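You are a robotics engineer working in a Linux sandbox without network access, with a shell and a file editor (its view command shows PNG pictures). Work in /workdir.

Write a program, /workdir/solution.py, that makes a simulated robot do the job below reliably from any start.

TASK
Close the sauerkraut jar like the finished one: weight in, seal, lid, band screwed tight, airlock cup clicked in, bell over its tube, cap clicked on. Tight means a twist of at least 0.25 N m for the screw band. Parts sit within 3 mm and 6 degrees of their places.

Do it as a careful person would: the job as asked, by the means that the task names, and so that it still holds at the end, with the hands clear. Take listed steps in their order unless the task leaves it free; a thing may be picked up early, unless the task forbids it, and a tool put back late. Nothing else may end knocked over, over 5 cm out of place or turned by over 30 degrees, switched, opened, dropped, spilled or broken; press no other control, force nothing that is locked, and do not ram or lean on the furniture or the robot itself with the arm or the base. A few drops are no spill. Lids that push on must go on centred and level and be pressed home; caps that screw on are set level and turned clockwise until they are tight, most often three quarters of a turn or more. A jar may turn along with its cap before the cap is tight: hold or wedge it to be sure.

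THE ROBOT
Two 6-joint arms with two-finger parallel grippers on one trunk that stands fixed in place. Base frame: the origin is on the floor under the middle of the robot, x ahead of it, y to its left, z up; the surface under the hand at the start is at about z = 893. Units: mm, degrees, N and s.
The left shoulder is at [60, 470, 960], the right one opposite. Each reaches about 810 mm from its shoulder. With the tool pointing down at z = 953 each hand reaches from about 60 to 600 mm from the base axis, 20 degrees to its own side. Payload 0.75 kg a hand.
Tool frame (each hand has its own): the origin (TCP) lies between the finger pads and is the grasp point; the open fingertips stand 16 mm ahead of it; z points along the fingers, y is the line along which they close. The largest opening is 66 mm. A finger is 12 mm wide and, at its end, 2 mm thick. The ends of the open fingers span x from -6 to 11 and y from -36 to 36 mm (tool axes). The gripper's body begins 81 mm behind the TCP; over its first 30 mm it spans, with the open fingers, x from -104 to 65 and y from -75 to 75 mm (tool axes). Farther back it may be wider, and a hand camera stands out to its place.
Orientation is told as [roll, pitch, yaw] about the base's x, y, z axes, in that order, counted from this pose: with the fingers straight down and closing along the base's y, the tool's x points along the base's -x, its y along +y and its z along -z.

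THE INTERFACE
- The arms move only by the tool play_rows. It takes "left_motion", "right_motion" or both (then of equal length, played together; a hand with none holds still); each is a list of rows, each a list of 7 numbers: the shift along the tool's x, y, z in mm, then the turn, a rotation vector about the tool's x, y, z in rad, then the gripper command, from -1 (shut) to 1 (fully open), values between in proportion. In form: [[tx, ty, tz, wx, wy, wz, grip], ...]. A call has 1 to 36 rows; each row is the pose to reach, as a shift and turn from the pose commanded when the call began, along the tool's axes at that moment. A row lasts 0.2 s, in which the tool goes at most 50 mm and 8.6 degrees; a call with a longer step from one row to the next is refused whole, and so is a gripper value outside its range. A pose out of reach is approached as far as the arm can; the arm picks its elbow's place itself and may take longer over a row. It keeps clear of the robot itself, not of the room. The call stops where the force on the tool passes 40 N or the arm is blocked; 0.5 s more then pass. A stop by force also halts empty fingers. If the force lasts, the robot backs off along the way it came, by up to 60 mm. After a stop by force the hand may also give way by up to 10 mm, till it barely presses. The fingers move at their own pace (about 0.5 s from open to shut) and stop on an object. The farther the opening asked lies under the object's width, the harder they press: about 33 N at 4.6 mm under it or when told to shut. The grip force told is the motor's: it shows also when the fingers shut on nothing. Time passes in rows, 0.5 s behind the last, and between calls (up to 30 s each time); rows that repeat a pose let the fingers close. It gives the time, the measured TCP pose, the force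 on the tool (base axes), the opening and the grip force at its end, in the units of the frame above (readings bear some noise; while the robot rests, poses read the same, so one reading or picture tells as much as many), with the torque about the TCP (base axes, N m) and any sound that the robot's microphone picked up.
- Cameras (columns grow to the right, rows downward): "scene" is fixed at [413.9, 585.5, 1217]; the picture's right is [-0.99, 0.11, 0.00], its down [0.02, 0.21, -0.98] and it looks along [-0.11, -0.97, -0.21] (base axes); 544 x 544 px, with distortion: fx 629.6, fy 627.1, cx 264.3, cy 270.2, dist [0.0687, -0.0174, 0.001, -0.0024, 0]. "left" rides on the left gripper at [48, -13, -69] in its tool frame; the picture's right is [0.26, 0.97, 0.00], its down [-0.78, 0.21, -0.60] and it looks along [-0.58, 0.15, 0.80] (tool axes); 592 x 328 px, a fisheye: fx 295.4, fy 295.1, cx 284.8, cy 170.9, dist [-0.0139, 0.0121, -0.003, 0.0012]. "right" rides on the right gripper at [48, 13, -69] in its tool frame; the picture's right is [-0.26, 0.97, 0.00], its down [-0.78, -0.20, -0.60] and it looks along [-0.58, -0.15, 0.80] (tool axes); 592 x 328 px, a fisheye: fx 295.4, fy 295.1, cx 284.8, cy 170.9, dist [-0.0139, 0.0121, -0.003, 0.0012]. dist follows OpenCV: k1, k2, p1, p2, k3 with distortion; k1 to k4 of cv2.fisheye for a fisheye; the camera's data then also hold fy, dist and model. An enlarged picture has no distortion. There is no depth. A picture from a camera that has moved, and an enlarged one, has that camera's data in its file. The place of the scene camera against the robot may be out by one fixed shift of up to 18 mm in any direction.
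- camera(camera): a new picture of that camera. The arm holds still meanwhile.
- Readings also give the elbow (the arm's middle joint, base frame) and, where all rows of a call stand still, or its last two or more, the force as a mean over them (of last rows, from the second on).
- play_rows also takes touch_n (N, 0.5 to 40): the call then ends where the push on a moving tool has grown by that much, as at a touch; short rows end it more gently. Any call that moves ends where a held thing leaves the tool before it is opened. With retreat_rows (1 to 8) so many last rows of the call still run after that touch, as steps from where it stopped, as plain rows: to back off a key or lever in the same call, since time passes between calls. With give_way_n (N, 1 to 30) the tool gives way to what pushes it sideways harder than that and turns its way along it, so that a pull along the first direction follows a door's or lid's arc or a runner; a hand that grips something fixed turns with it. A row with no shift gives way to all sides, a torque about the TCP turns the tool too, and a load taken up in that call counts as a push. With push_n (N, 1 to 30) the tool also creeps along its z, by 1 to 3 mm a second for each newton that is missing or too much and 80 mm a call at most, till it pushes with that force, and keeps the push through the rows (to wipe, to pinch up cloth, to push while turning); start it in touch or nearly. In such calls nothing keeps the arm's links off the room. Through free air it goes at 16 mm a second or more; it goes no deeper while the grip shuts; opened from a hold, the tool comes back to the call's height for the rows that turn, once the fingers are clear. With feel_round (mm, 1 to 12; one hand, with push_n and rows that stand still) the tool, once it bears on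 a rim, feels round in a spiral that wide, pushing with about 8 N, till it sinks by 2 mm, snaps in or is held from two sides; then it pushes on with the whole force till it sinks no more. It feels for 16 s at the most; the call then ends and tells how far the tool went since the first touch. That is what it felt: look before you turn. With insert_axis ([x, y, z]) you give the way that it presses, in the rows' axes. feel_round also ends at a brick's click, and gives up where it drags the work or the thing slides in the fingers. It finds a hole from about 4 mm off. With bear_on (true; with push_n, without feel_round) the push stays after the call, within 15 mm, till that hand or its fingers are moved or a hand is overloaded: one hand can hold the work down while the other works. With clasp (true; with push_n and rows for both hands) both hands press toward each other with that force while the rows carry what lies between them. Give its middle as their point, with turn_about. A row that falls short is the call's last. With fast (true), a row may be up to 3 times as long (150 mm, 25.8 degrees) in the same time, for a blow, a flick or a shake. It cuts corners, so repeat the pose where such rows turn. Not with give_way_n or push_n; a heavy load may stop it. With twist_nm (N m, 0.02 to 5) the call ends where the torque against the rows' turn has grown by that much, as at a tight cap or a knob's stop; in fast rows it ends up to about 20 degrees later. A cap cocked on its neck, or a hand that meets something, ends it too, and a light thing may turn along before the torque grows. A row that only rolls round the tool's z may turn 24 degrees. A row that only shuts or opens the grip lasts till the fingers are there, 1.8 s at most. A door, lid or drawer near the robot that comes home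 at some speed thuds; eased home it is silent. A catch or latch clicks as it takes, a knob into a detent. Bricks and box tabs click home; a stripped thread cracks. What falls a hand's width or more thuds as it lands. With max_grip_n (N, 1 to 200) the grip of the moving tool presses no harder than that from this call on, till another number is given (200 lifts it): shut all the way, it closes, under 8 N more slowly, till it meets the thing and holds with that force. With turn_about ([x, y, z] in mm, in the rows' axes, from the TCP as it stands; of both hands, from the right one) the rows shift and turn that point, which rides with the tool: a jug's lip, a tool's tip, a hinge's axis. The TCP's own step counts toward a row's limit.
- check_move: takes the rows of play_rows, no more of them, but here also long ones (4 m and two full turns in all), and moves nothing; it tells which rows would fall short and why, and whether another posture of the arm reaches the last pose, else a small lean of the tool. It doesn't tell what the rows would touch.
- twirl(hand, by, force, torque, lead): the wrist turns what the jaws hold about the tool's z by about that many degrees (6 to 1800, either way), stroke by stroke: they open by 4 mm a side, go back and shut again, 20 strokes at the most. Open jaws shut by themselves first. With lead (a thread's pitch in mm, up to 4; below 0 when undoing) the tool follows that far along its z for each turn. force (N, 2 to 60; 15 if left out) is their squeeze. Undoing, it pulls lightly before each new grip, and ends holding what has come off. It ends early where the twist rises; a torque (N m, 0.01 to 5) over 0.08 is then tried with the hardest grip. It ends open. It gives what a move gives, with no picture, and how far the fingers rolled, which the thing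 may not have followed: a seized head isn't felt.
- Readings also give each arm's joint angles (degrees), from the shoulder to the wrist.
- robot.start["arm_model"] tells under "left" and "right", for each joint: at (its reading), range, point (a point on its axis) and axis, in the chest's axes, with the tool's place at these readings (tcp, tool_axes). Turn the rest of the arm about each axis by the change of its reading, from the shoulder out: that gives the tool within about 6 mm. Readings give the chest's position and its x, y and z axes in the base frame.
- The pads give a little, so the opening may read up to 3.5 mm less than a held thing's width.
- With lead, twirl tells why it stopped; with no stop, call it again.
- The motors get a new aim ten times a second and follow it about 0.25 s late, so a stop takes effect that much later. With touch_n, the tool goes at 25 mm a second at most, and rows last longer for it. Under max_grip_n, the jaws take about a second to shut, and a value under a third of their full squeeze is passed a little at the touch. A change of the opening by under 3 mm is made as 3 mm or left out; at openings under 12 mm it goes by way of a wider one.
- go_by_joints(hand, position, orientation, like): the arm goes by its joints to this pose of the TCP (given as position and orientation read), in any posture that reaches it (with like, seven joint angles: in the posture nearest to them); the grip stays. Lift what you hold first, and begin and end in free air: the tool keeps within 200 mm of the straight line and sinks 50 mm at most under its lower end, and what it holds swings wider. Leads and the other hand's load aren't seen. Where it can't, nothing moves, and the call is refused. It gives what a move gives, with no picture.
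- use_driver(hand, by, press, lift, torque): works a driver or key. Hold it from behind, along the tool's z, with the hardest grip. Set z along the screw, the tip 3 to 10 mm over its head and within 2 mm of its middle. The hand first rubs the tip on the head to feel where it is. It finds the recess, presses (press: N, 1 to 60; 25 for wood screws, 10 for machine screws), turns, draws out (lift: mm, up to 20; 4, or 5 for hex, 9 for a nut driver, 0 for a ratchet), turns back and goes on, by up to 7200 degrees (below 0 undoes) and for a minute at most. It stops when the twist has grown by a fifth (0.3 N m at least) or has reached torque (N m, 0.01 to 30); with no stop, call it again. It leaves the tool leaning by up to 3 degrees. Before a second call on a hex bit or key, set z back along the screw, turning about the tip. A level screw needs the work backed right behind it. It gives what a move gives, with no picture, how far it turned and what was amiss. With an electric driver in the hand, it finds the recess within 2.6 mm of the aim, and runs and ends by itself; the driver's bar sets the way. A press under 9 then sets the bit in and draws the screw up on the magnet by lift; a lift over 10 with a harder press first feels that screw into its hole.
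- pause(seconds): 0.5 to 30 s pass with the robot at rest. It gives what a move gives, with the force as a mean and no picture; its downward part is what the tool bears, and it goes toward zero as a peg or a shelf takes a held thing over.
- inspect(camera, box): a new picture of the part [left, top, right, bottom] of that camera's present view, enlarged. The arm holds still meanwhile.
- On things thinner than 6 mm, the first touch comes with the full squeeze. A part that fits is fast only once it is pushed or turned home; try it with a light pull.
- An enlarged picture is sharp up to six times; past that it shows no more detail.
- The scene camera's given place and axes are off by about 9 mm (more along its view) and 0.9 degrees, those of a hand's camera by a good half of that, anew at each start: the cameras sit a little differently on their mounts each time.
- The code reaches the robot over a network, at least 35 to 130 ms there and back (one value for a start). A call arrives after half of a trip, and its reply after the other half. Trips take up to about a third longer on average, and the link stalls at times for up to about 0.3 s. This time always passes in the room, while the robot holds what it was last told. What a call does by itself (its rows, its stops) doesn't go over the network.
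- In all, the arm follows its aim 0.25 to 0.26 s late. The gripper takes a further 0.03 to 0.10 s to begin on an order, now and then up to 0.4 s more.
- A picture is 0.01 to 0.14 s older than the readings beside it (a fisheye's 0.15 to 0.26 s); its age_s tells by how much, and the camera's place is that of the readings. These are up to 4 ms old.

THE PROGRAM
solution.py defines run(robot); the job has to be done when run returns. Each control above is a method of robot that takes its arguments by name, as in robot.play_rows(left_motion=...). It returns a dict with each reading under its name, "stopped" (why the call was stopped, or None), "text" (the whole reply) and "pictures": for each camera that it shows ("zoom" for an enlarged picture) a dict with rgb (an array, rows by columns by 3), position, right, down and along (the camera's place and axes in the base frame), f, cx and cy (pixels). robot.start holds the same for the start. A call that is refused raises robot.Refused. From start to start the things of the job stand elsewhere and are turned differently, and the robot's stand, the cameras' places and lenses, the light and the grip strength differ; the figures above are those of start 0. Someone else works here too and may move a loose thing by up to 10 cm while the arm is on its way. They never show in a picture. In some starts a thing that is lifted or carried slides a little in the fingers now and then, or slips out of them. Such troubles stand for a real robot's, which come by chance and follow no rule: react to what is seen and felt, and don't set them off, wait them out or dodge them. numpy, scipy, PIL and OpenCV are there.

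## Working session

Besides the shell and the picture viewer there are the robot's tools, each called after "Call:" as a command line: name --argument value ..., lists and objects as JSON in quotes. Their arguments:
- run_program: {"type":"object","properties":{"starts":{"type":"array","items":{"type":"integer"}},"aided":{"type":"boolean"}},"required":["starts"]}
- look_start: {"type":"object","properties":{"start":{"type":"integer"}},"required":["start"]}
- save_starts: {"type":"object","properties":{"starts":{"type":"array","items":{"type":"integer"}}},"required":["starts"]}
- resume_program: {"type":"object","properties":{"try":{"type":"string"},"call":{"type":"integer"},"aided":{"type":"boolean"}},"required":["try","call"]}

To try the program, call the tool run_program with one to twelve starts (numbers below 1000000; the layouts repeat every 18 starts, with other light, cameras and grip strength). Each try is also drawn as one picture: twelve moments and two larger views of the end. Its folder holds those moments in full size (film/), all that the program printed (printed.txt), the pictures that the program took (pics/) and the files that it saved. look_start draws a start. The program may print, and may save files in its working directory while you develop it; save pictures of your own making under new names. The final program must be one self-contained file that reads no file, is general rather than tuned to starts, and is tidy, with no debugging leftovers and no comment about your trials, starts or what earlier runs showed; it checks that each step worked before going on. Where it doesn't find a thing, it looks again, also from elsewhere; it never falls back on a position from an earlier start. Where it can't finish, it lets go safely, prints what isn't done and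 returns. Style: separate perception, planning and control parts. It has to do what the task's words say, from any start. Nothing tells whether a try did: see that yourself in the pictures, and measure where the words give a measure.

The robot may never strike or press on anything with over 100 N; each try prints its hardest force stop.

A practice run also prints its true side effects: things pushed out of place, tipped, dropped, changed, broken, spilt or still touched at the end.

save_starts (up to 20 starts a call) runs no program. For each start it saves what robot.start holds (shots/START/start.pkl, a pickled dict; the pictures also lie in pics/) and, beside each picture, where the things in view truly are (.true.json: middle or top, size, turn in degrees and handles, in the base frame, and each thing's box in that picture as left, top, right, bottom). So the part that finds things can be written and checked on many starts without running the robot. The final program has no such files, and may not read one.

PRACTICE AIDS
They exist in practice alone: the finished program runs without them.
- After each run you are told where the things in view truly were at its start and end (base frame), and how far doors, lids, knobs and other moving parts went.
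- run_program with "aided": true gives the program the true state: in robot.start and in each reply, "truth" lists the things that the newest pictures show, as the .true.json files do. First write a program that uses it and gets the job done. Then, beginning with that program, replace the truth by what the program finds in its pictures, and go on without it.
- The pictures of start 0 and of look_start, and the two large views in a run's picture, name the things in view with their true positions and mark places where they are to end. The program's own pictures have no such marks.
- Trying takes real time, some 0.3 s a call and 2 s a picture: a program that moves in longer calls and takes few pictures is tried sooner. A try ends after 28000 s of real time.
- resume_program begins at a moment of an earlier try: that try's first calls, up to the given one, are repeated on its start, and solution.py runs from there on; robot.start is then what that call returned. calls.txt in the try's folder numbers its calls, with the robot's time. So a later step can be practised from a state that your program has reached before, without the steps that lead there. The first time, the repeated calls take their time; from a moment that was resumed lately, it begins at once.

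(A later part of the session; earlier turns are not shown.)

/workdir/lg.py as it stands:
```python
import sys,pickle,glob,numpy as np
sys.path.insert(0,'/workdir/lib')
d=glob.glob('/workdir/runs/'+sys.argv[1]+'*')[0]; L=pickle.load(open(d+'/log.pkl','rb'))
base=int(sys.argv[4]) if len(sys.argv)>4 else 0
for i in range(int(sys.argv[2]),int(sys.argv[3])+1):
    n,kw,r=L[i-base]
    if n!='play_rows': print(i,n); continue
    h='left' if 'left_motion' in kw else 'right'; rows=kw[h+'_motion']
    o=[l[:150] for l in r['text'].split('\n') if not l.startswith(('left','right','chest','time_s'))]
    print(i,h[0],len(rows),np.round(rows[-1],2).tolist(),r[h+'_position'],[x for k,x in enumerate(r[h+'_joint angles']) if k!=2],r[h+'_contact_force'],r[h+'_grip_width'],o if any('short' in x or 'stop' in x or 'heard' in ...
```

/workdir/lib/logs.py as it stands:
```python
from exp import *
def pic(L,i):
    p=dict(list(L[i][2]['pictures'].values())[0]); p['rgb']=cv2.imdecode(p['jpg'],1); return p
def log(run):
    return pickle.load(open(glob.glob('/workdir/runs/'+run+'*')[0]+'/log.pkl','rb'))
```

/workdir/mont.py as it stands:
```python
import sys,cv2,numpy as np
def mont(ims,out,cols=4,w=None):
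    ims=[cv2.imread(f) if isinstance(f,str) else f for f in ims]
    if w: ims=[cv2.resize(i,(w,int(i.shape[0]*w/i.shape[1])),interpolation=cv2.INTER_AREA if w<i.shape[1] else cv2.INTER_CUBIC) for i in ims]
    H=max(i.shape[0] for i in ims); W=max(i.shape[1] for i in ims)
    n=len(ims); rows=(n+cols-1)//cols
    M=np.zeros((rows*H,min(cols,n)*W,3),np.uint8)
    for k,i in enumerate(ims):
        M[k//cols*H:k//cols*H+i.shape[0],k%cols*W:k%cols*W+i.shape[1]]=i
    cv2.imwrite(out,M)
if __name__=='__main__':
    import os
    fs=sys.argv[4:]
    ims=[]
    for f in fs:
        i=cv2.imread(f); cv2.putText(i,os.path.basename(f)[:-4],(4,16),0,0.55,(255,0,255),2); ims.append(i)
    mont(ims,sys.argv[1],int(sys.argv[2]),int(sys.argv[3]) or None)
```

```bash
cd /workdir/runs/031_start8/ov; python3 /workdir/mont.py /workdir/v/a.jpg 3 450 445_jar.jpg 446_held_cap.jpg 456_held_cap.jpg 464_held_cap.jpg 471_held_cap.jpg 551_held_cap.jpg; cd /workdir; python3 lg.py 031_start8 446 457 | cut -c1-200;  cat > tt.py <<'E'
import sys; sys.path.insert(0,'/workdir/lib')
from logs import *
L=log(sys.argv[1]); names=sys.argv[2].split(','); base=0
for i in range(int(sys.argv[3]),int(sys.argv[4])+1):
    T={NAMES.get(t['name']):t for t in L[i][2].get('truth',[]) or []}
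    if any(n in T for n in names): print(i,[(n,T[n]['centre'],[z-893 for z in T[n]['foot_top_z']],T[n]['tilt']) for n in names if n in T])
E
python3 tt.py 031_start8 cap,cup,jar 438 492
```

```text
446 inspect
447 l 4 [2.39, -0.37, 6.52, -0.0, 0.01, 0.0, -1.0] [401.2, 108.9, 1107.6] [46.7, 1.7, 87.8, -0.3, 50.5, 0.2] [-1.1, 1.7, -2.2] 39.0 
448 l 4 [0.13, 0.1, -0.77, -0.0, -0.01, -0.0, -1.0] [402.8, 108.3, 1106.0] [46.7, 1.7, 88.4, -0.7, 49.3, 0.9] [3.5, -2.7, 0.2] 39.0 
449 l 4 [-0.99, -0.36, -0.82, 0.0, -0.0, 0.0, -1.0] [402.4, 109.0, 1106.0] [46.7, 1.7, 88.3, -0.7, 49.7, 0.6] [0.4, -1.8, -2.1] 39.0 
450 l 4 [-0.66, -0.27, -0.43, 0.0, -0.0, -0.0, -1.0] [402.1, 109.3, 1106.8] [46.8, 1.7, 88.1, -0.7, 50.1, 0.5] [0.1, 0.0, -1.0] 39.0 
451 l 4 [0.44, -0.27, 0.26, 0.0, 0.0, -0.0, -1.0] [402.2, 109.0, 1107.2] [46.8, 1.6, 88.1, -0.7, 50.0, 0.5] [4.0, -3.1, 1.5] 39.0 
452 l 7 [8.59, 0.08, 10.71, 0.01, 0.01, -0.0, -1.0] [403.3, 107.0, 1102.2] [46.5, 1.5, 89.6, 0.2, 47.5, -0.5] [5.0, -5.7, 8.7] 39.0 
453 l 4 [0.82, -0.07, -1.25, -0.0, -0.01, -0.0, -1.0] [402.9, 107.5, 1101.9] [46.5, 1.4, 89.9, 0.3, 47.2, -0.7] [4.0, -5.8, 6.0] 39.0 
454 l 4 [1.39, 0.3, 2.06, 0.0, 0.02, -0.0, -1.0] [401.8, 108.7, 1100.7] [46.5, 1.3, 89.9, 0.1, 47.8, -0.3] [-0.7, -0.5, 3.0] 39.0 
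455 l 4 [0.65, -0.06, 0.84, -0.0, 0.0, -0.0, -1.0] [401.8, 108.8, 1100.3] [46.5, 1.4, 89.9, 0.2, 47.9, -0.3] [0.4, 0.2, 3.0] 39.0 
456 inspect
457 l 8 [-19.71, -0.49, -29.56, -0.01, -0.25, 0.01, -1.0] [399.4, 111.3, 1127.3] [46.9, -5.0, 98.5, -1.5, 32.8, 1.0] [5.3, -5.6, 2.9] 39.0 
438 [('cap', [681.0, 175.0, 910.0], [10.0, 23.0], 1), ('cup', [403.0, 105.0, 1055.0], [130.0, 195.0], 0), ('jar', [404.0, 106.0, 955.0], [0.0, 125.0], 0)]
439 [('cap', [681.0, 175.0, 910.0], [10.0, 23.0], 1), ('cup', [403.0, 105.0, 1055.0], [130.0, 195.0], 0), ('jar', [404.0, 106.0, 955.0], [0.0, 125.0], 0)]
440 [('cap', [406.0, 105.0, 1122.0], [222.0, 235.0], 0), ('cup', [403.0, 105.0, 1055.0], [130.0, 195.0], 0), ('jar', [404.0, 106.0, 955.0], [0.0, 125.0], 0)]
441 [('cap', [406.0, 105.0, 1122.0], [222.0, 235.0], 0), ('cup', [403.0, 105.0, 1055.0], [130.0, 195.0], 0), ('jar', [404.0, 106.0, 955.0], [0.0, 125.0], 0)]
442 [('cap', [404.0, 104.0, 1112.0], [213.0, 226.0], 1), ('cup', [403.0, 105.0, 1055.0], [130.0, 195.0], 0), ('jar', [404.0, 106.0, 955.0], [0.0, 125.0], 0)]
443 [('cap', [404.0, 104.0, 1112.0], [213.0, 226.0], 1), ('cup', [403.0, 105.0, 1055.0], [130.0, 195.0], 0), ('jar', [404.0, 106.0, 955.0], [0.0, 125.0], 0)]
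444 [('cap', [404.0, 104.0, 1099.0], [200.0, 213.0], 1), ('cup', [403.0, 105.0, 1055.0], [130.0, 195.0], 0), ('jar', [404.0, 106.0, 955.0], [0.0, 125.0], 0)]
445 [('cap', [404.0, 104.0, 1099.0], [200.0, 213.0], 1), ('cup', [403.0, 105.0, 1055.0], [130.0, 195.0], 0), ('jar', [404.0, 106.0, 955.0], [0.0, 125.0], 0)]
446 [('cap', [404.0, 104.0, 1099.0], [200.0, 213.0], 1), ('cup', [403.0, 105.0, 1055.0], [130.0, 195.0], 0), ('jar', [404.0, 106.0, 955.0], [0.0, 125.0], 0)]
447 [('cap', [404.0, 104.0, 1095.0], [196.0, 209.0], 1), ('cup', [403.0, 105.0, 1055.0], [130.0, 195.0], 0), ('jar', [404.0, 106.0, 955.0], [0.0, 125.0], 0)]
448 [('cap', [406.0, 103.0, 1094.0], [194.0, 207.0], 0), ('cup', [403.0, 105.0, 1055.0], [130.0, 195.0], 0), ('jar', [404.0, 106.0, 955.0], [0.0, 125.0], 0)]
449 [('cap', [405.0, 104.0, 1094.0], [194.0, 207.0], 1), ('cup', [403.0, 105.0, 1055.0], [130.0, 195.0], 0), ('jar', [404.0, 106.0, 955.0], [0.0, 125.0], 0)]
450 [('cap', [405.0, 104.0, 1095.0], [195.0, 208.0], 1), ('cup', [403.0, 105.0, 1055.0], [130.0, 195.0], 0), ('jar', [404.0, 106.0, 955.0], [0.0, 125.0], 0)]
451 [('cap', [405.0, 104.0, 1095.0], [196.0, 209.0], 1), ('cup', [403.0, 105.0, 1055.0], [130.0, 195.0], 0), ('jar', [404.0, 106.0, 955.0], [0.0, 125.0], 0)]
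452 [('cap', [406.0, 102.0, 1091.0], [185.0, 211.0], 15), ('cup', [403.0, 105.0, 1055.0], [130.0, 195.0], 0), ('jar', [404.0, 106.0, 955.0], [0.0, 125.0], 0)]
453 [('cap', [405.0, 103.0, 1091.0], [184.0, 211.0], 16), ('cup', [403.0, 105.0, 1055.0], [130.0, 195.0], 0), ('jar', [404.0, 106.0, 956.0], [0.0, 125.0], 0)]
454 [('cap', [404.0, 104.0, 1090.0], [182.0, 211.0], 19), ('cup', [402.0, 106.0, 1055.0], [130.0, 195.0], 1), ('jar', [403.0, 106.0, 956.0], [0.0, 126.0], 0)]
455 [('cap', [404.0, 104.0, 1089.0], [181.0, 212.0], 21), ('cup', [402.0, 106.0, 1055.0], [130.0, 195.0], 0), ('jar', [403.0, 106.0, 956.0], [0.0, 126.0], 0)]
456 [('cap', [404.0, 104.0, 1089.0], [181.0, 212.0], 21), ('cup', [402.0, 106.0, 1055.0], [130.0, 195.0], 0), ('jar', [403.0, 106.0, 956.0], [0.0, 126.0], 0)]
457 [('cap', [403.0, 105.0, 1118.0], [215.0, 235.0], 8), ('cup', [403.0, 105.0, 1055.0], [130.0, 195.0], 0), ('jar', [403.0, 106.0, 955.0], [0.0, 125.0], 0)]
458 [('cap', [397.0, 134.0, 1115.0], [212.0, 232.0], 8), ('cup', [403.0, 105.0, 1055.0], [130.0, 195.0], 0), ('jar', [403.0, 106.0, 955.0], [0.0, 125.0], 0)]
459 [('cap', [397.0, 134.0, 1115.0], [212.0, 232.0], 8), ('cup', [403.0, 105.0, 1055.0], [130.0, 195.0], 0), ('jar', [403.0, 106.0, 955.0], [0.0, 125.0], 0)]
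460 [('cap', [403.0, 103.0, 1109.0], [206.0, 226.0], 8), ('cup', [403.0, 105.0, 1055.0], [130.0, 195.0], 0), ('jar', [403.0, 106.0, 955.0], [0.0, 125.0], 0)]
461 [('cap', [403.0, 103.0, 1110.0], [207.0, 227.0], 8), ('cup', [403.0, 105.0, 1055.0], [130.0, 195.0], 0), ('jar', [403.0, 106.0, 955.0], [0.0, 125.0], 0)]
462 [('cap', [405.0, 100.0, 1101.0], [201.0, 214.0], 1), ('cup', [403.0, 105.0, 1055.0], [130.0, 195.0], 0), ('jar', [403.0, 106.0, 955.0], [0.0, 125.0], 0)]
463 [('cap', [405.0, 100.0, 1101.0], [201.0, 214.0], 1), ('cup', [403.0, 105.0, 1055.0], [130.0, 195.0], 0), ('jar', [403.0, 106.0, 955.0], [0.0, 125.0], 0)]
464 [('cap', [405.0, 100.0, 1101.0], [201.0, 214.0], 1), ('cup', [403.0, 105.0, 1055.0], [130.0, 195.0], 0), ('jar', [403.0, 106.0, 955.0], [0.0, 125.0], 0)]
465 [('cap', [405.0, 100.0, 1095.0], [194.0, 210.0], 4), ('cup', [403.0, 105.0, 1055.0], [130.0, 195.0], 0), ('jar', [403.0, 106.0, 955.0], [0.0, 125.0], 0)]
466 [('cap', [405.0, 100.0, 1096.0], [195.0, 211.0], 4), ('cup', [403.0, 105.0, 1055.0], [130.0, 195.0], 0), ('jar', [403.0, 106.0, 955.0], [0.0, 125.0], 0)]
467 [('cap', [407.0, 99.0, 1094.0], [194.0, 208.0], 1), ('cup', [403.0, 105.0, 1055.0], [129.0, 195.0], 0), ('jar', [403.0, 106.0, 955.0], [0.0, 125.0], 0)]
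468 [('cap', [406.0, 100.0, 1094.0], [194.0, 208.0], 1), ('cup', [402.0, 105.0, 1055.0], [130.0, 195.0], 0), ('jar', [403.0, 106.0, 956.0], [0.0, 125.0], 0)]
469 [('cap', [405.0, 100.0, 1094.0], [193.0, 208.0], 2), ('cup', [402.0, 105.0, 1055.0], [129.0, 195.0], 0), ('jar', [403.0, 106.0, 956.0], [0.0, 125.0], 0)]
470 [('cap', [406.0, 101.0, 1094.0], [194.0, 207.0], 1), ('cup', [403.0, 105.0, 1055.0], [129.0, 195.0], 0), ('jar', [403.0, 106.0, 955.0], [0.0, 125.0], 0)]
471 [('cap', [406.0, 101.0, 1094.0], [194.0, 207.0], 1), ('cup', [403.0, 105.0, 1055.0], [129.0, 195.0], 0), ('jar', [403.0, 106.0, 955.0], [0.0, 125.0], 0)]
472 [('cap', [405.0, 102.0, 1113.0], [214.0, 227.0], 1), ('cup', [403.0, 105.0, 1055.0], [130.0, 195.0], 0), ('jar', [403.0, 106.0, 955.0], [0.0, 125.0], 0)]
473 [('cap', [398.0, 132.0, 1113.0], [214.0, 227.0], 1), ('cup', [403.0, 105.0, 1055.0], [130.0, 195.0], 0), ('jar', [403.0, 106.0, 955.0], [0.0, 125.0], 0)]
474 [('cap', [398.0, 132.0, 1113.0], [214.0, 227.0], 1), ('cup', [403.0, 105.0, 1055.0], [130.0, 195.0], 0), ('jar', [403.0, 106.0, 955.0], [0.0, 125.0], 0)]
475 [('cap', [407.0, 102.0, 1110.0], [211.0, 224.0], 0), ('cup', [403.0, 105.0, 1055.0], [130.0, 195.0], 0), ('jar', [403.0, 106.0, 955.0], [0.0, 125.0], 0)]
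476 [('cap', [407.0, 102.0, 1110.0], [211.0, 224.0], 0), ('cup', [403.0, 105.0, 1055.0], [130.0, 195.0], 0), ('jar', [403.0, 106.0, 955.0], [0.0, 125.0], 0)]
477 [('cap', [405.0, 102.0, 1100.0], [201.0, 214.0], 0), ('cup', [403.0, 105.0, 1055.0], [130.0, 195.0], 0), ('jar', [403.0, 106.0, 955.0], [0.0, 125.0], 0)]
478 [('cap', [405.0, 102.0, 1100.0], [201.0, 214.0], 0), ('cup', [403.0, 105.0, 1055.0], [130.0, 195.0], 0), ('jar', [403.0, 106.0, 955.0], [0.0, 125.0], 0)]
479 [('cap', [405.0, 102.0, 1100.0], [201.0, 214.0], 0), ('cup', [403.0, 105.0, 1055.0], [130.0, 195.0], 0), ('jar', [403.0, 106.0, 955.0], [0.0, 125.0], 0)]
480 [('cap', [404.0, 101.0, 1094.0], [195.0, 208.0], 1), ('cup', [403.0, 105.0, 1055.0], [130.0, 195.0], 0), ('jar', [403.0, 106.0, 955.0], [0.0, 125.0], 0)]
481 [('cap', [404.0, 100.0, 1096.0], [197.0, 210.0], 1), ('cup', [403.0, 105.0, 1055.0], [130.0, 195.0], 0), ('jar', [403.0, 106.0, 955.0], [0.0, 125.0], 0)]
482 [('cap', [405.0, 100.0, 1097.0], [198.0, 210.0], 0), ('cup', [403.0, 105.0, 1055.0], [130.0, 195.0], 0), ('jar', [403.0, 106.0, 955.0], [0.0, 125.0], 0)]
483 [('cap', [405.0, 100.0, 1096.0], [197.0, 209.0], 1), ('cup', [403.0, 105.0, 1055.0], [130.0, 195.0], 0), ('jar', [403.0, 106.0, 955.0], [0.0, 125.0], 0)]
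484 [('cap', [405.0, 100.0, 1096.0], [197.0, 210.0], 1), ('cup', [403.0, 105.0, 1055.0], [130.0, 195.0], 0), ('jar', [403.0, 106.0, 955.0], [0.0, 125.0], 0)]
485 [('cap', [405.0, 100.0, 1093.0], [193.0, 208.0], 3), ('cup', [403.0, 105.0, 1055.0], [129.0, 195.0], 0), ('jar', [403.0, 106.0, 955.0], [0.0, 125.0], 0)]
486 [('cap', [405.0, 100.0, 1093.0], [192.0, 209.0], 5), ('cup', [402.0, 106.0, 1055.0], [130.0, 195.0], 0), ('jar', [403.0, 106.0, 956.0], [0.0, 125.0], 0)]
487 [('cap', [405.0, 100.0, 1093.0], [191.0, 209.0], 5), ('cup', [403.0, 105.0, 1055.0], [129.0, 195.0], 0), ('jar', [403.0, 106.0, 955.0], [0.0, 125.0], 0)]
488 [('cap', [405.0, 99.0, 1093.0], [192.0, 208.0], 4), ('cup', [403.0, 105.0, 1055.0], [129.0, 195.0], 0), ('jar', [403.0, 106.0, 955.0], [0.0, 125.0], 0)]
489 [('cap', [405.0, 99.0, 1093.0], [192.0, 208.0], 4), ('cup', [403.0, 105.0, 1055.0], [129.0, 195.0], 0), ('jar', [403.0, 106.0, 955.0], [0.0, 125.0], 0)]
490 [('cap', [405.0, 101.0, 1113.0], [211.0, 229.0], 6), ('cup', [403.0, 105.0, 1055.0], [130.0, 195.0], 0), ('jar', [403.0, 106.0, 955.0], [0.0, 125.0], 0)]
491 [('cap', [398.0, 131.0, 1114.0], [212.0, 230.0], 6), ('cup', [403.0, 105.0, 1055.0], [130.0, 195.0], 0), ('jar', [403.0, 106.0, 955.0], [0.0, 125.0], 0)]
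492 [('cap', [398.0, 131.0, 1114.0], [212.0, 230.0], 6), ('cup', [403.0, 105.0, 1055.0], [130.0, 195.0], 0), ('jar', [403.0, 106.0, 955.0], [0.0, 125.0], 0)]
```

View /workdir/v/a.jpg

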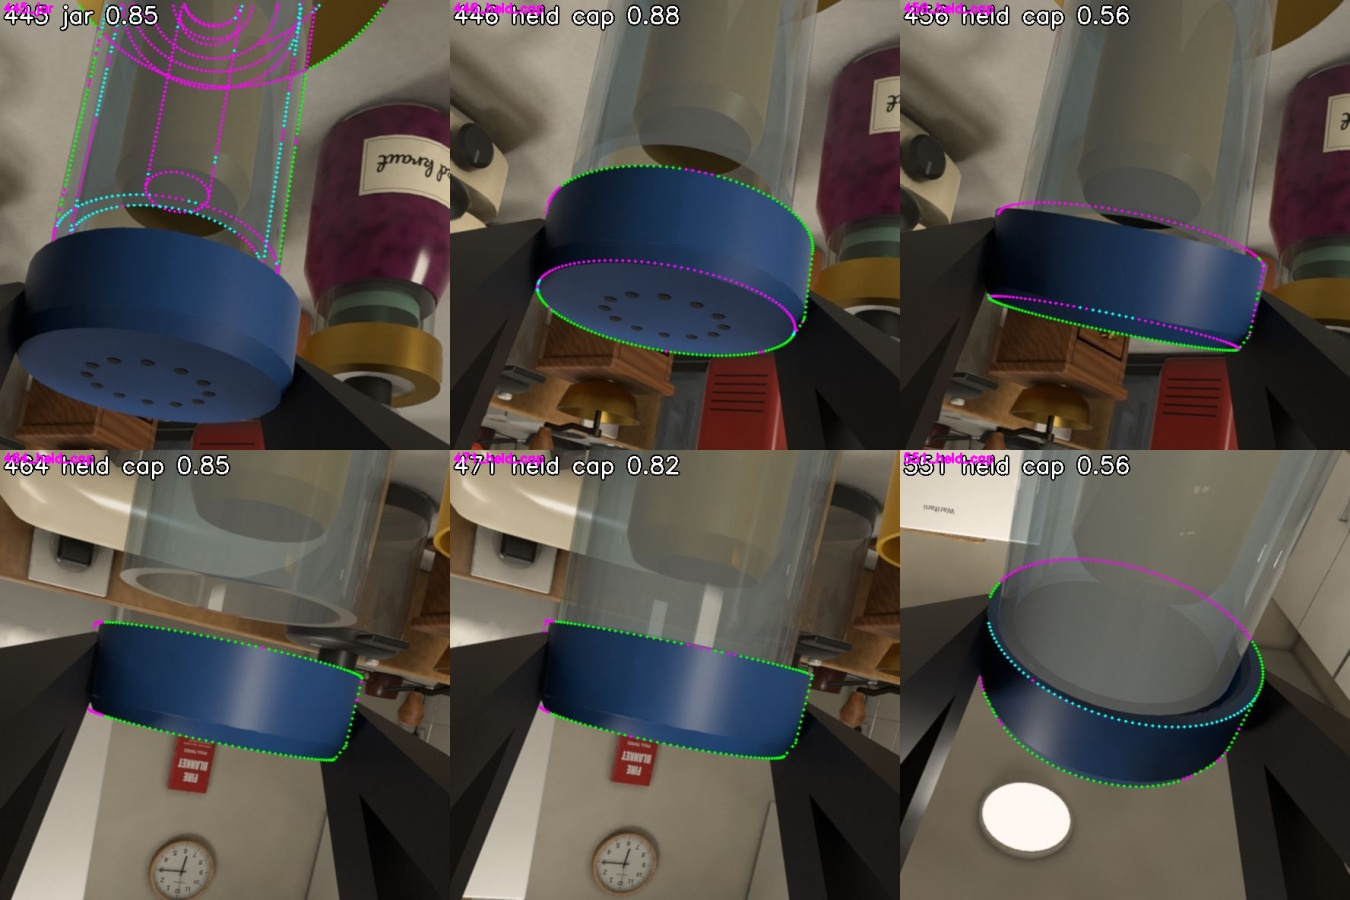

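```bash
cd /workdir/runs/031_start8/ov; python3 /workdir/mont.py /workdir/v/a.jpg 3 500 441_jar.jpg 459_jar.jpg 463_jar.jpg 478_jar.jpg 461_held_cap.jpg 479_held_cap.jpg
```

```text
(no output)
```

View /workdir/v/a.jpg

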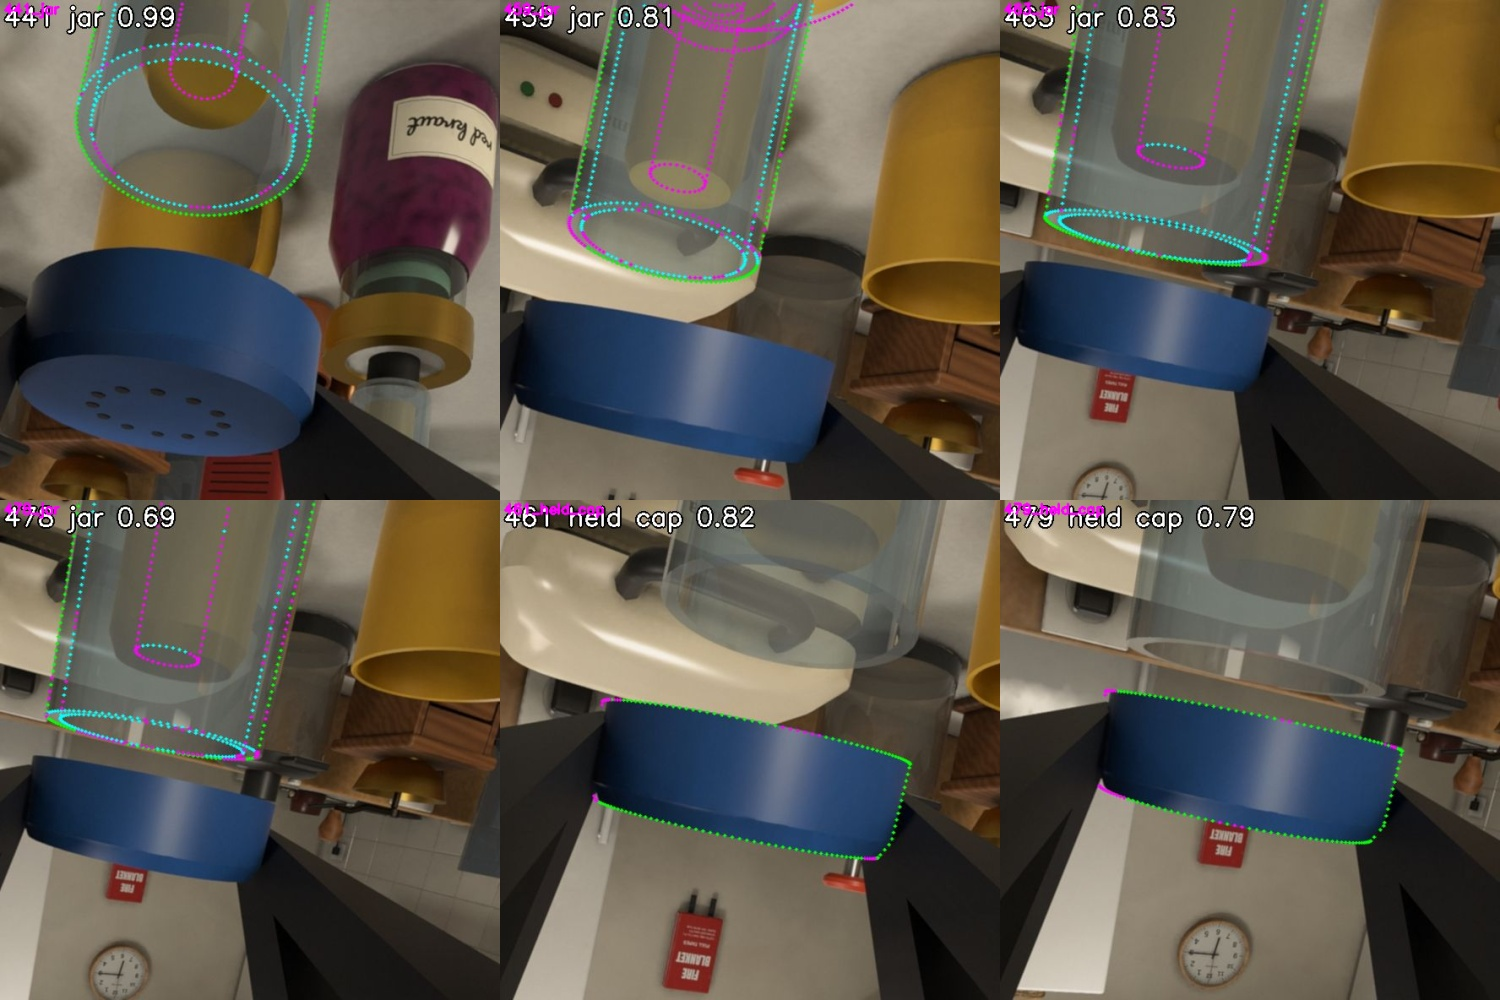

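```bash
cd /workdir; python3 dg.py 031 3 9 | cut -c1-150 | head -90
```

```text
===== 031_start3
[107] aim jar [-1.33 2.8 2.06] tilt 0.4 sup 0.03 0.06 205 [0.87 0.29 1.31]
[108] aim jar [30.44 -40.08 -14.] tilt 0.14 sup 0.15 0.34 77 [1.93 0.5 2.14]
[108] PRINT weight in: the jar is not where it was
[123] PRINT weight in: the weight can't be brought to the jar in this grip
[177] load seal [4.37 -0.01 -0.39] turned 13.06 sup 0.77 0.85 173 [0.12 0.17 0.15] [0.14 0.14] w 7.0
[213] seat seal [-0.69 -0.06 2.64] 5.08 1.0 0.99 244
[213] PRINT seal down: the seal does not go down
[217] aim jar [-2.09 1.59 3.15] tilt 0.99 sup 0.37 0.45 254 [0.07 0.06 0.13]
[328] screwing 42.31 left [-74.58 67.42 0.39] 90.0 14.0
[377] staging cup 10.94 [] left 25.22 [340.55 197.16 920.11]
[397] grip 2.7 8.5 20.7
[428] aim jar [-1.73 -0.5 0.66] tilt 2.27 sup 0.43 0.4 227 [0.05 0.06 0.35]
[429] aim jar [-1.66 -0.53 0.62] tilt 1.53 sup 0.41 0.41 118 [0.13 0.15 0.78]
[429] PRINT cup in: the jar is not where it was
[469] PRINT cup in: the jar is nowhere to be seen
[516] PRINT cup in: the jar is nowhere to be seen
[561] PRINT cup in: the jar is nowhere to be seen
[602] PRINT cup in: the jar is nowhere to be seen
[644] load cup [-3.66 0.73 14.21] turned 16.55 sup 0.78 0.43 184 [0.06 0.1 0.24] [0.24 0.17] w 32.2
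[646] aim jar [-0.11 0.23 0.45] tilt 0.11 sup 0.43 0.3 196 [0.08 0.05 0.43]
[647] PRINT cup in: the jar is not where it was
[688] load cup [-1.43 0.12 6.58] turned 1.99 sup 0.83 0.44 215 [0.06 0.03 0.25] [0.21 0.1] w 32.2
[700] EVENT play_rows ['heard: thud'] None
[703] seat cup [-0.33 0.42 13.38] 1.37 0.35 0.27 248
[707] aim jar [-0.16 -0.05 -0.19] tilt 0.52 sup 0.43 0.43 261 [0.11 0.11 0.16]
[728] seat cup [-9.3 6.98 -3.09] 1.3 0.29 0.22 175
[728] PRINT cup clicked in: the cup did not click
[754] seat cup [-7.09 5.98 -12.16] 1.6 0.32 0.24 163
[754] PRINT cup clicked in: the cup did not click
[780] seat cup [-7.62 5.82 -4.24] 1.52 0.28 0.22 178
[780] PRINT cup clicked in: the cup did not click
[806] seat cup [-8.59 6.06 -2.45] 1.27 0.29 0.2 181
[806] PRINT cup clicked in: the cup did not click
[810] aim jar [-0.25 -0.06 0.65] tilt 0.49 sup 0.43 0.43 265 [0.12 0.11 0.16]
[833] seat cup [-8.05 6.3 -4.41] 1.2 0.33 0.22 177
[833] PRINT cup clicked in: the cup did not click
[858] seat cup [-9.6 6.48 -1.16] 0.73 0.27 0.22 183
[858] PRINT cup clicked in: the cup did not click
[883] seat cup [-8.91 6.14 -1.07] 1.01 0.3 0.22 179
[883] PRINT cup clicked in: the cup did not click
[884] UNDONE ['cup clicked in', 'bell over the tube', 'cap on', 'cap clicked on']
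[884] TIME 1546.6 1216.0 wall 1672.33 cpu 179.06 table 891.68
weight [-1 -1] z [90 116] tilt 0 | seal [0 1] z [118 127] tilt 0 | lid [0 0] z [122 144] tilt 0 | band [0 0] z [113 132] tilt 0 | cup [101 -259] z [-6
===== 031_start9
[110] aim jar [-0.03 0.51 0.43] tilt 0.2 sup 0.41 0.7 211 [0.11 0.04 0.18]
[188] aim lid [2.02 0.46 -1.52] tilt 0.67 sup 0.02 0.02 170 [1.23 1.07 2.39]
[189] aim lid [2.82 -2.15 2.82] tilt 0.08 sup 0.01 0.01 111 [3.49 2.96 6.06]
[189] PRINT lid on: the lid is not where it was
[320] screwing 35.54 left [-53.65 10.93 0.62] 90.0 14.0
[401] aim jar [-0.62 -1.76 -0.26] tilt 0.29 sup 0.34 0.59 146 [0.1 0.16 0.33]
[402] aim jar [-0.52 -1.85 0.08] tilt 0.04 sup 0.36 0.54 94 [0.2 0.32 0.69]
[402] PRINT cup in: the jar is not where it was
[451] aim jar [-0.96 -2.28 0.67] tilt 0.44 sup 0.18 0.57 116 [0.12 0.2 0.34]
[452] aim jar [-0.93 -2.31 0.68] tilt 0.25 sup 0.27 0.49 87 [0.2 0.31 0.71]
[452] PRINT cup in: the jar is not where it was
[501] aim jar [-0.94 -1.81 0.32] tilt 0.48 sup 0.21 0.59 126 [0.11 0.18 0.32]
[502] aim jar [-0.95 -2. 0.63] tilt 0.24 sup 0.26 0.51 93 [0.2 0.29 0.65]
[502] PRINT cup in: the jar is not where it was
[551] aim jar [-1.16 -2.11 0.7] tilt 0.45 sup 0.17 0.57 114 [0.13 0.21 0.35]
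[552] aim jar [-1.06 -2.03 0.7] tilt 0.22 sup 0.29 0.54 87 [0.2 0.29 0.66]
[552] PRINT cup in: the jar is not where it was
[601] aim jar [-0.98 -1.71 0.38] tilt 0.52 sup 0.19 0.55 122 [0.12 0.18 0.35]
[602] aim jar [-0.8 -1.78 0.92] tilt 0.21 sup 0.33 0.55 95 [0.19 0.28 0.66]
[602] PRINT cup in: the jar is not where it was
[651] aim jar [-1.46 -3.32 0.09] tilt 0.45 sup 0.2 0.56 124 [0.12 0.19 0.34]
[652] aim jar [-1.43 -3.32 0.45] tilt 0.22 sup 0.34 0.54 99 [0.18 0.28 0.66]
[652] PRINT cup in: the jar is not where it was
[701] aim jar [-1.23 -1.99 0.05] tilt 0.62 sup 0.19 0.58 115 [0.12 0.21 0.34]
[702] aim jar [-1.03 -2.15 0.5] tilt 0.29 sup 0.25 0.52 86 [0.2 0.29 0.66]
[702] PRINT cup in: the jar is not where it was
[715] UNDONE ['cup in', 'cup clicked in', 'bell over the tube', 'cap on', 'cap clicked on']
[715] TIME 1485.5 1444.1 wall 1580.15 cpu 145.49 table 892.52
weight [1 -2] z [90 116] tilt 0 | seal [-1 0] z [118 127] tilt 0 | lid [0 -1] z [122 144] tilt 0 | band [0 0] z [113 132] tilt 0
```

```bash
cd /workdir/runs; python3 /workdir/mont.py /workdir/v/a.jpg 3 500 031_start3/ov/428_jar.jpg 031_start3/ov/217_jar.jpg 031_start3/ov/707_jar.jpg 031_start9/ov/401_jar.jpg 031_start9/ov/451_jar.jpg 031_start9/ov/110_jar.jpg; grep -n "examine" 031_start3/out.txt | sed -n 1,12p | cut -c1-170
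```

```text
47:[89] examine left cup [667.5  182.5  909.59] [628.45 186.57 908.73] [ 0.99 -0.13  0.  ] 0.88 0.61 100
69:[116] examine left jar [512.5   52.5  947.32] [502.5   53.87 891.52] [-0.  0.  1.] 0.85 0.84 51
207:[466] examine left jar [422.5 122.5 947. ] [421.38 123.59 891.36] [0. 0. 1.] 0.49 0.34 107
208:[469] examine left jar [422.5 122.5 947. ] [421.17 123.83 891.27] [0. 0. 1.] 0.41 0.52 48
210:[507] examine left jar [427.5 122.5 947. ] [421.77 124.15 891.13] [-0. -0.  1.] 0.56 0.5 109
211:[510] examine left jar [427.5 122.5 947. ] [420.71 123.13 890.48] [0.   0.01 1.  ] 0.52 0.64 53
212:[513] examine right jar [602.5 -77.5 947. ] [601.96 -76.25 895.35] [0. 0. 1.] 0.39 0.2 75
213:[516] examine left jar [602.5 -77.5 947. ] [601.3  -72.19 890.58] [-0.  0.  1.] 0.29 0.16 56
215:[553] examine left jar [422.5 117.5 947. ] [421.29 124.51 891.45] [ 0.   -0.01  1.  ] 0.57 0.55 107
216:[556] examine left jar [422.5 117.5 947. ] [421.   123.34 890.85] [0.   0.01 1.  ] 0.51 0.6 58
217:[559] examine right jar [ 627.5 -102.5  947. ] [623.91 -99.33 887.95] [0. 0. 1.] 0.21 0.14 66
218:[561] examine right jar [ 627.5 -102.5  947. ] [ 615.84 -107.27  895.69] [-0.   -0.01  1.  ] 0.3 0.16 74
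```

View /workdir/v/a.jpg

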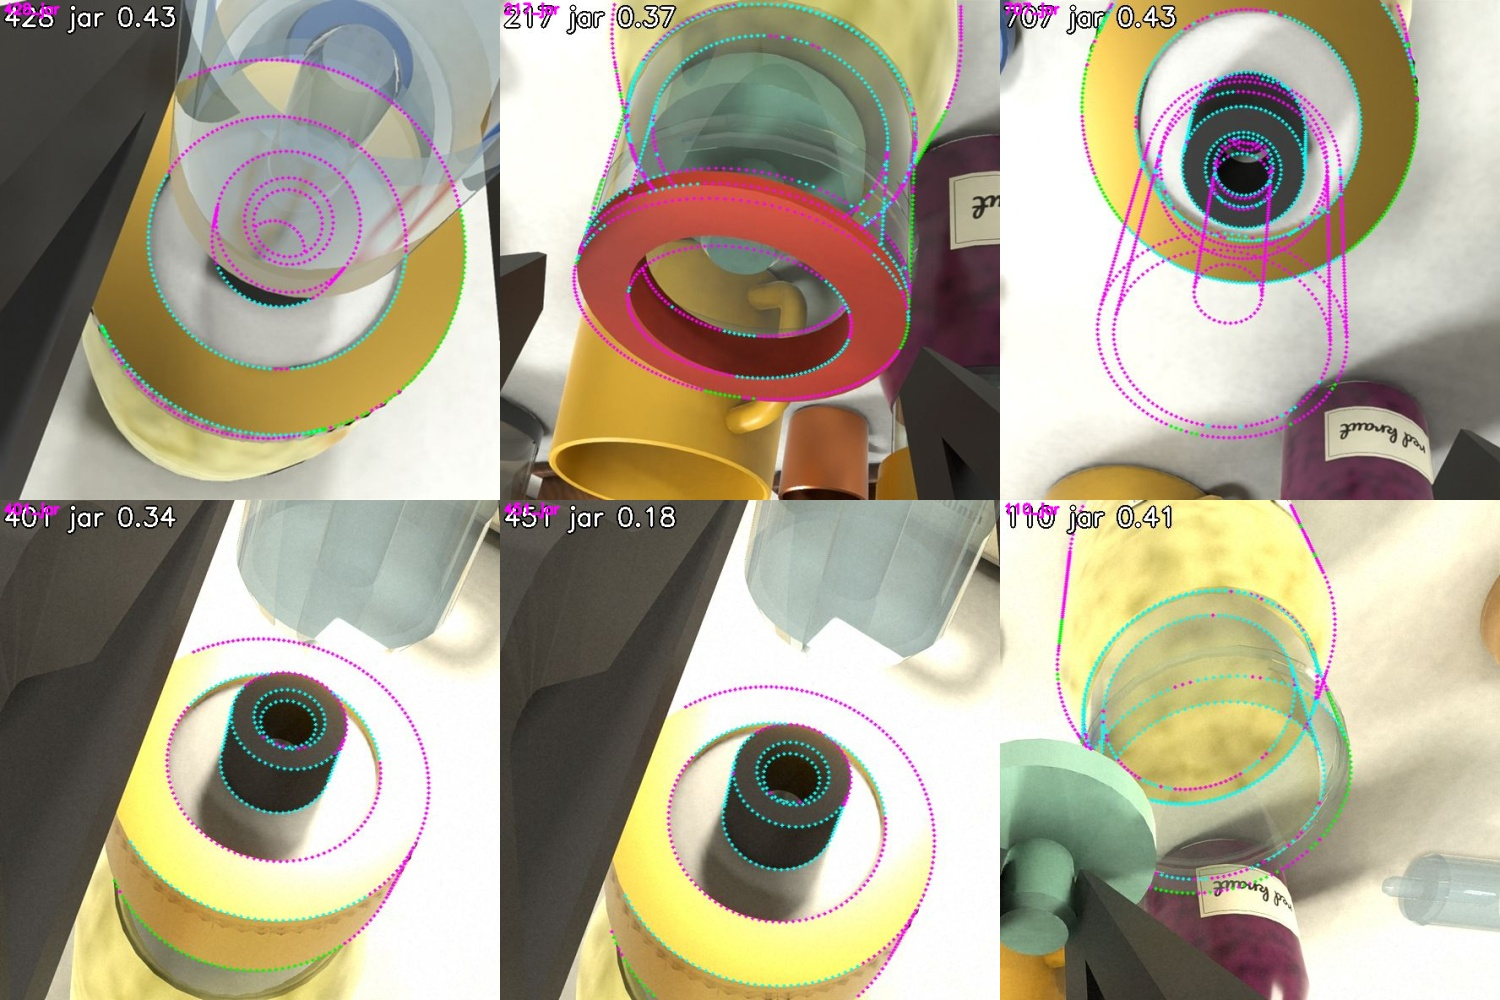

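```bash
cd /workdir; sed -n '/^\[644\]/,/^\[703\]/p' runs/031_start3/out.txt | grep -v examine | cut -c1-170 | tail -12;  python3 tt.py 031_start3 cup,jar 683 703 | cut -c1-130; python3 tt.py 031_start3 cup 420 650 | awk 'NR%25==0' | cut -c1-100; cd runs/031_start3/ov;  python3 /workdir/mont.py /workdir/v/a.jpg 3 450 644_held_cup.jpg 688_held_cup.jpg 699_held_cup.jpg; df -h /workdir | tail -1
```

```text
[644] load cup [-3.66  0.73 14.21] turned 16.55 sup 0.78 0.43 184 [0.06 0.1  0.24] [0.24 0.17] w 32.2
[646] aim jar [-0.11  0.23  0.45] tilt 0.11 sup 0.43 0.3 196 [0.08 0.05 0.43]
[647] aim jar [-0.24  0.26  0.18] tilt 0.07 sup 0.49 0.33 108 [0.17 0.11 0.97]
[647] PRINT cup in: the jar is not where it was
[686] aim jar [ 0.29  0.06 -0.64] tilt 0.67 sup 0.78 0.85 183 [0.05 0.06 0.27]
[688] load cup [-1.43  0.12  6.58] turned 1.99 sup 0.83 0.44 215 [0.06 0.03 0.25] [0.21 0.1 ] w 32.2
[690] aim jar [-0.12 -0.05  0.65] tilt 0.17 sup 0.52 0.32 197 [0.07 0.05 0.39]
[691] load cup [-0.05  0.04  0.74] turned 1.03 sup 0.53 0.41 110 [0.06 0.04 0.24] [0.18 0.12] w 32.2
[699] load cup [ 0.76 -0.8   0.25] turned 2.86 sup 0.64 0.43 110 [0.06 0.05 0.24] [0.13 0.16] w 32.2
[699] lowered cup 130.8 [ 1.77 -2.01  1.51]
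[700] EVENT play_rows ['heard: thud'] None
[703] seat cup [-0.33  0.42 13.38] 1.37 0.35 0.27 248
683 [('cup', [405.0, 89.0, 1107.0], [177.0, 252.0], 21), ('jar', [420.0, 123.0, 955.0], [0.0, 125.0], 0)]
684 [('cup', [405.0, 89.0, 1107.0], [177.0, 252.0], 21), ('jar', [420.0, 123.0, 955.0], [0.0, 125.0], 0)]
685 [('cup', [431.0, 82.0, 1092.0], [160.0, 238.0], 20), ('jar', [420.0, 123.0, 955.0], [0.0, 125.0], 0)]
686 [('cup', [431.0, 82.0, 1092.0], [160.0, 238.0], 20), ('jar', [420.0, 123.0, 955.0], [0.0, 125.0], 0)]
687 [('cup', [426.0, 111.0, 1080.0], [149.0, 226.0], 20), ('jar', [420.0, 123.0, 955.0], [0.0, 125.0], 0)]
688 [('cup', [426.0, 111.0, 1080.0], [148.0, 226.0], 20), ('jar', [420.0, 123.0, 955.0], [0.0, 125.0], 0)]
689 [('cup', [424.0, 116.0, 1078.0], [147.0, 223.0], 18), ('jar', [420.0, 123.0, 955.0], [0.0, 125.0], 0)]
690 [('cup', [424.0, 116.0, 1078.0], [147.0, 223.0], 18), ('jar', [420.0, 123.0, 955.0], [0.0, 125.0], 0)]
691 [('cup', [424.0, 116.0, 1078.0], [147.0, 223.0], 18), ('jar', [420.0, 123.0, 955.0], [0.0, 125.0], 0)]
692 [('cup', [423.0, 117.0, 1077.0], [145.0, 222.0], 18), ('jar', [420.0, 123.0, 955.0], [0.0, 125.0], 0)]
693 [('cup', [423.0, 117.0, 1077.0], [145.0, 222.0], 18), ('jar', [420.0, 123.0, 955.0], [0.0, 125.0], 0)]
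694 [('cup', [422.0, 117.0, 1076.0], [145.0, 222.0], 18), ('jar', [420.0, 123.0, 955.0], [0.0, 125.0], 0)]
695 [('cup', [422.0, 116.0, 1077.0], [146.0, 222.0], 18), ('jar', [420.0, 123.0, 955.0], [0.0, 125.0], 0)]
696 [('cup', [423.0, 116.0, 1077.0], [145.0, 222.0], 18), ('jar', [420.0, 123.0, 955.0], [0.0, 125.0], 0)]
697 [('cup', [424.0, 116.0, 1059.0], [128.0, 204.0], 18), ('jar', [420.0, 123.0, 956.0], [0.0, 125.0], 0)]
698 [('cup', [423.0, 115.0, 1059.0], [127.0, 204.0], 18), ('jar', [420.0, 123.0, 955.0], [0.0, 125.0], 0)]
699 [('cup', [423.0, 115.0, 1059.0], [127.0, 204.0], 18), ('jar', [420.0, 123.0, 955.0], [0.0, 125.0], 0)]
700 [('cup', [583.0, -142.0, 927.0], [-3.0, 71.0], 53), ('jar', [420.0, 123.0, 955.0], [0.0, 125.0], 0)]
701 [('cup', [521.0, -136.0, 910.0], [-6.0, 41.0], 90), ('jar', [420.0, 123.0, 955.0], [0.0, 125.0], 0)]
702 [('cup', [521.0, -136.0, 910.0], [-6.0, 41.0], 90), ('jar', [420.0, 123.0, 955.0], [0.0, 125.0], 0)]
703 [('cup', [521.0, -136.0, 910.0], [-6.0, 41.0], 90), ('jar', [420.0, 123.0, 955.0], [0.0, 125.0], 0)]
444 [('cup', [336.0, 337.0, 1141.0], [211.0, 286.0], 58)]
469 [('cup', [417.0, 222.0, 1138.0], [208.0, 281.0], 26)]
494 [('cup', [233.0, 398.0, 1137.0], [204.0, 284.0], 43)]
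519 [('cup', [465.0, 233.0, 1134.0], [204.0, 278.0], 20)]
544 [('cup', [231.0, 397.0, 1134.0], [200.0, 281.0], 39)]
569 [('cup', [457.0, 101.0, 1127.0], [196.0, 271.0], 16)]
594 [('cup', [232.0, 397.0, 1131.0], [197.0, 278.0], 34)]
619 [('cup', [263.0, 195.0, 1119.0], [186.0, 266.0], 27)]
644 [('cup', [424.0, 109.0, 1084.0], [151.0, 231.0], 27)]
/dev/vda        252G  5.9G   76G   8% /
```

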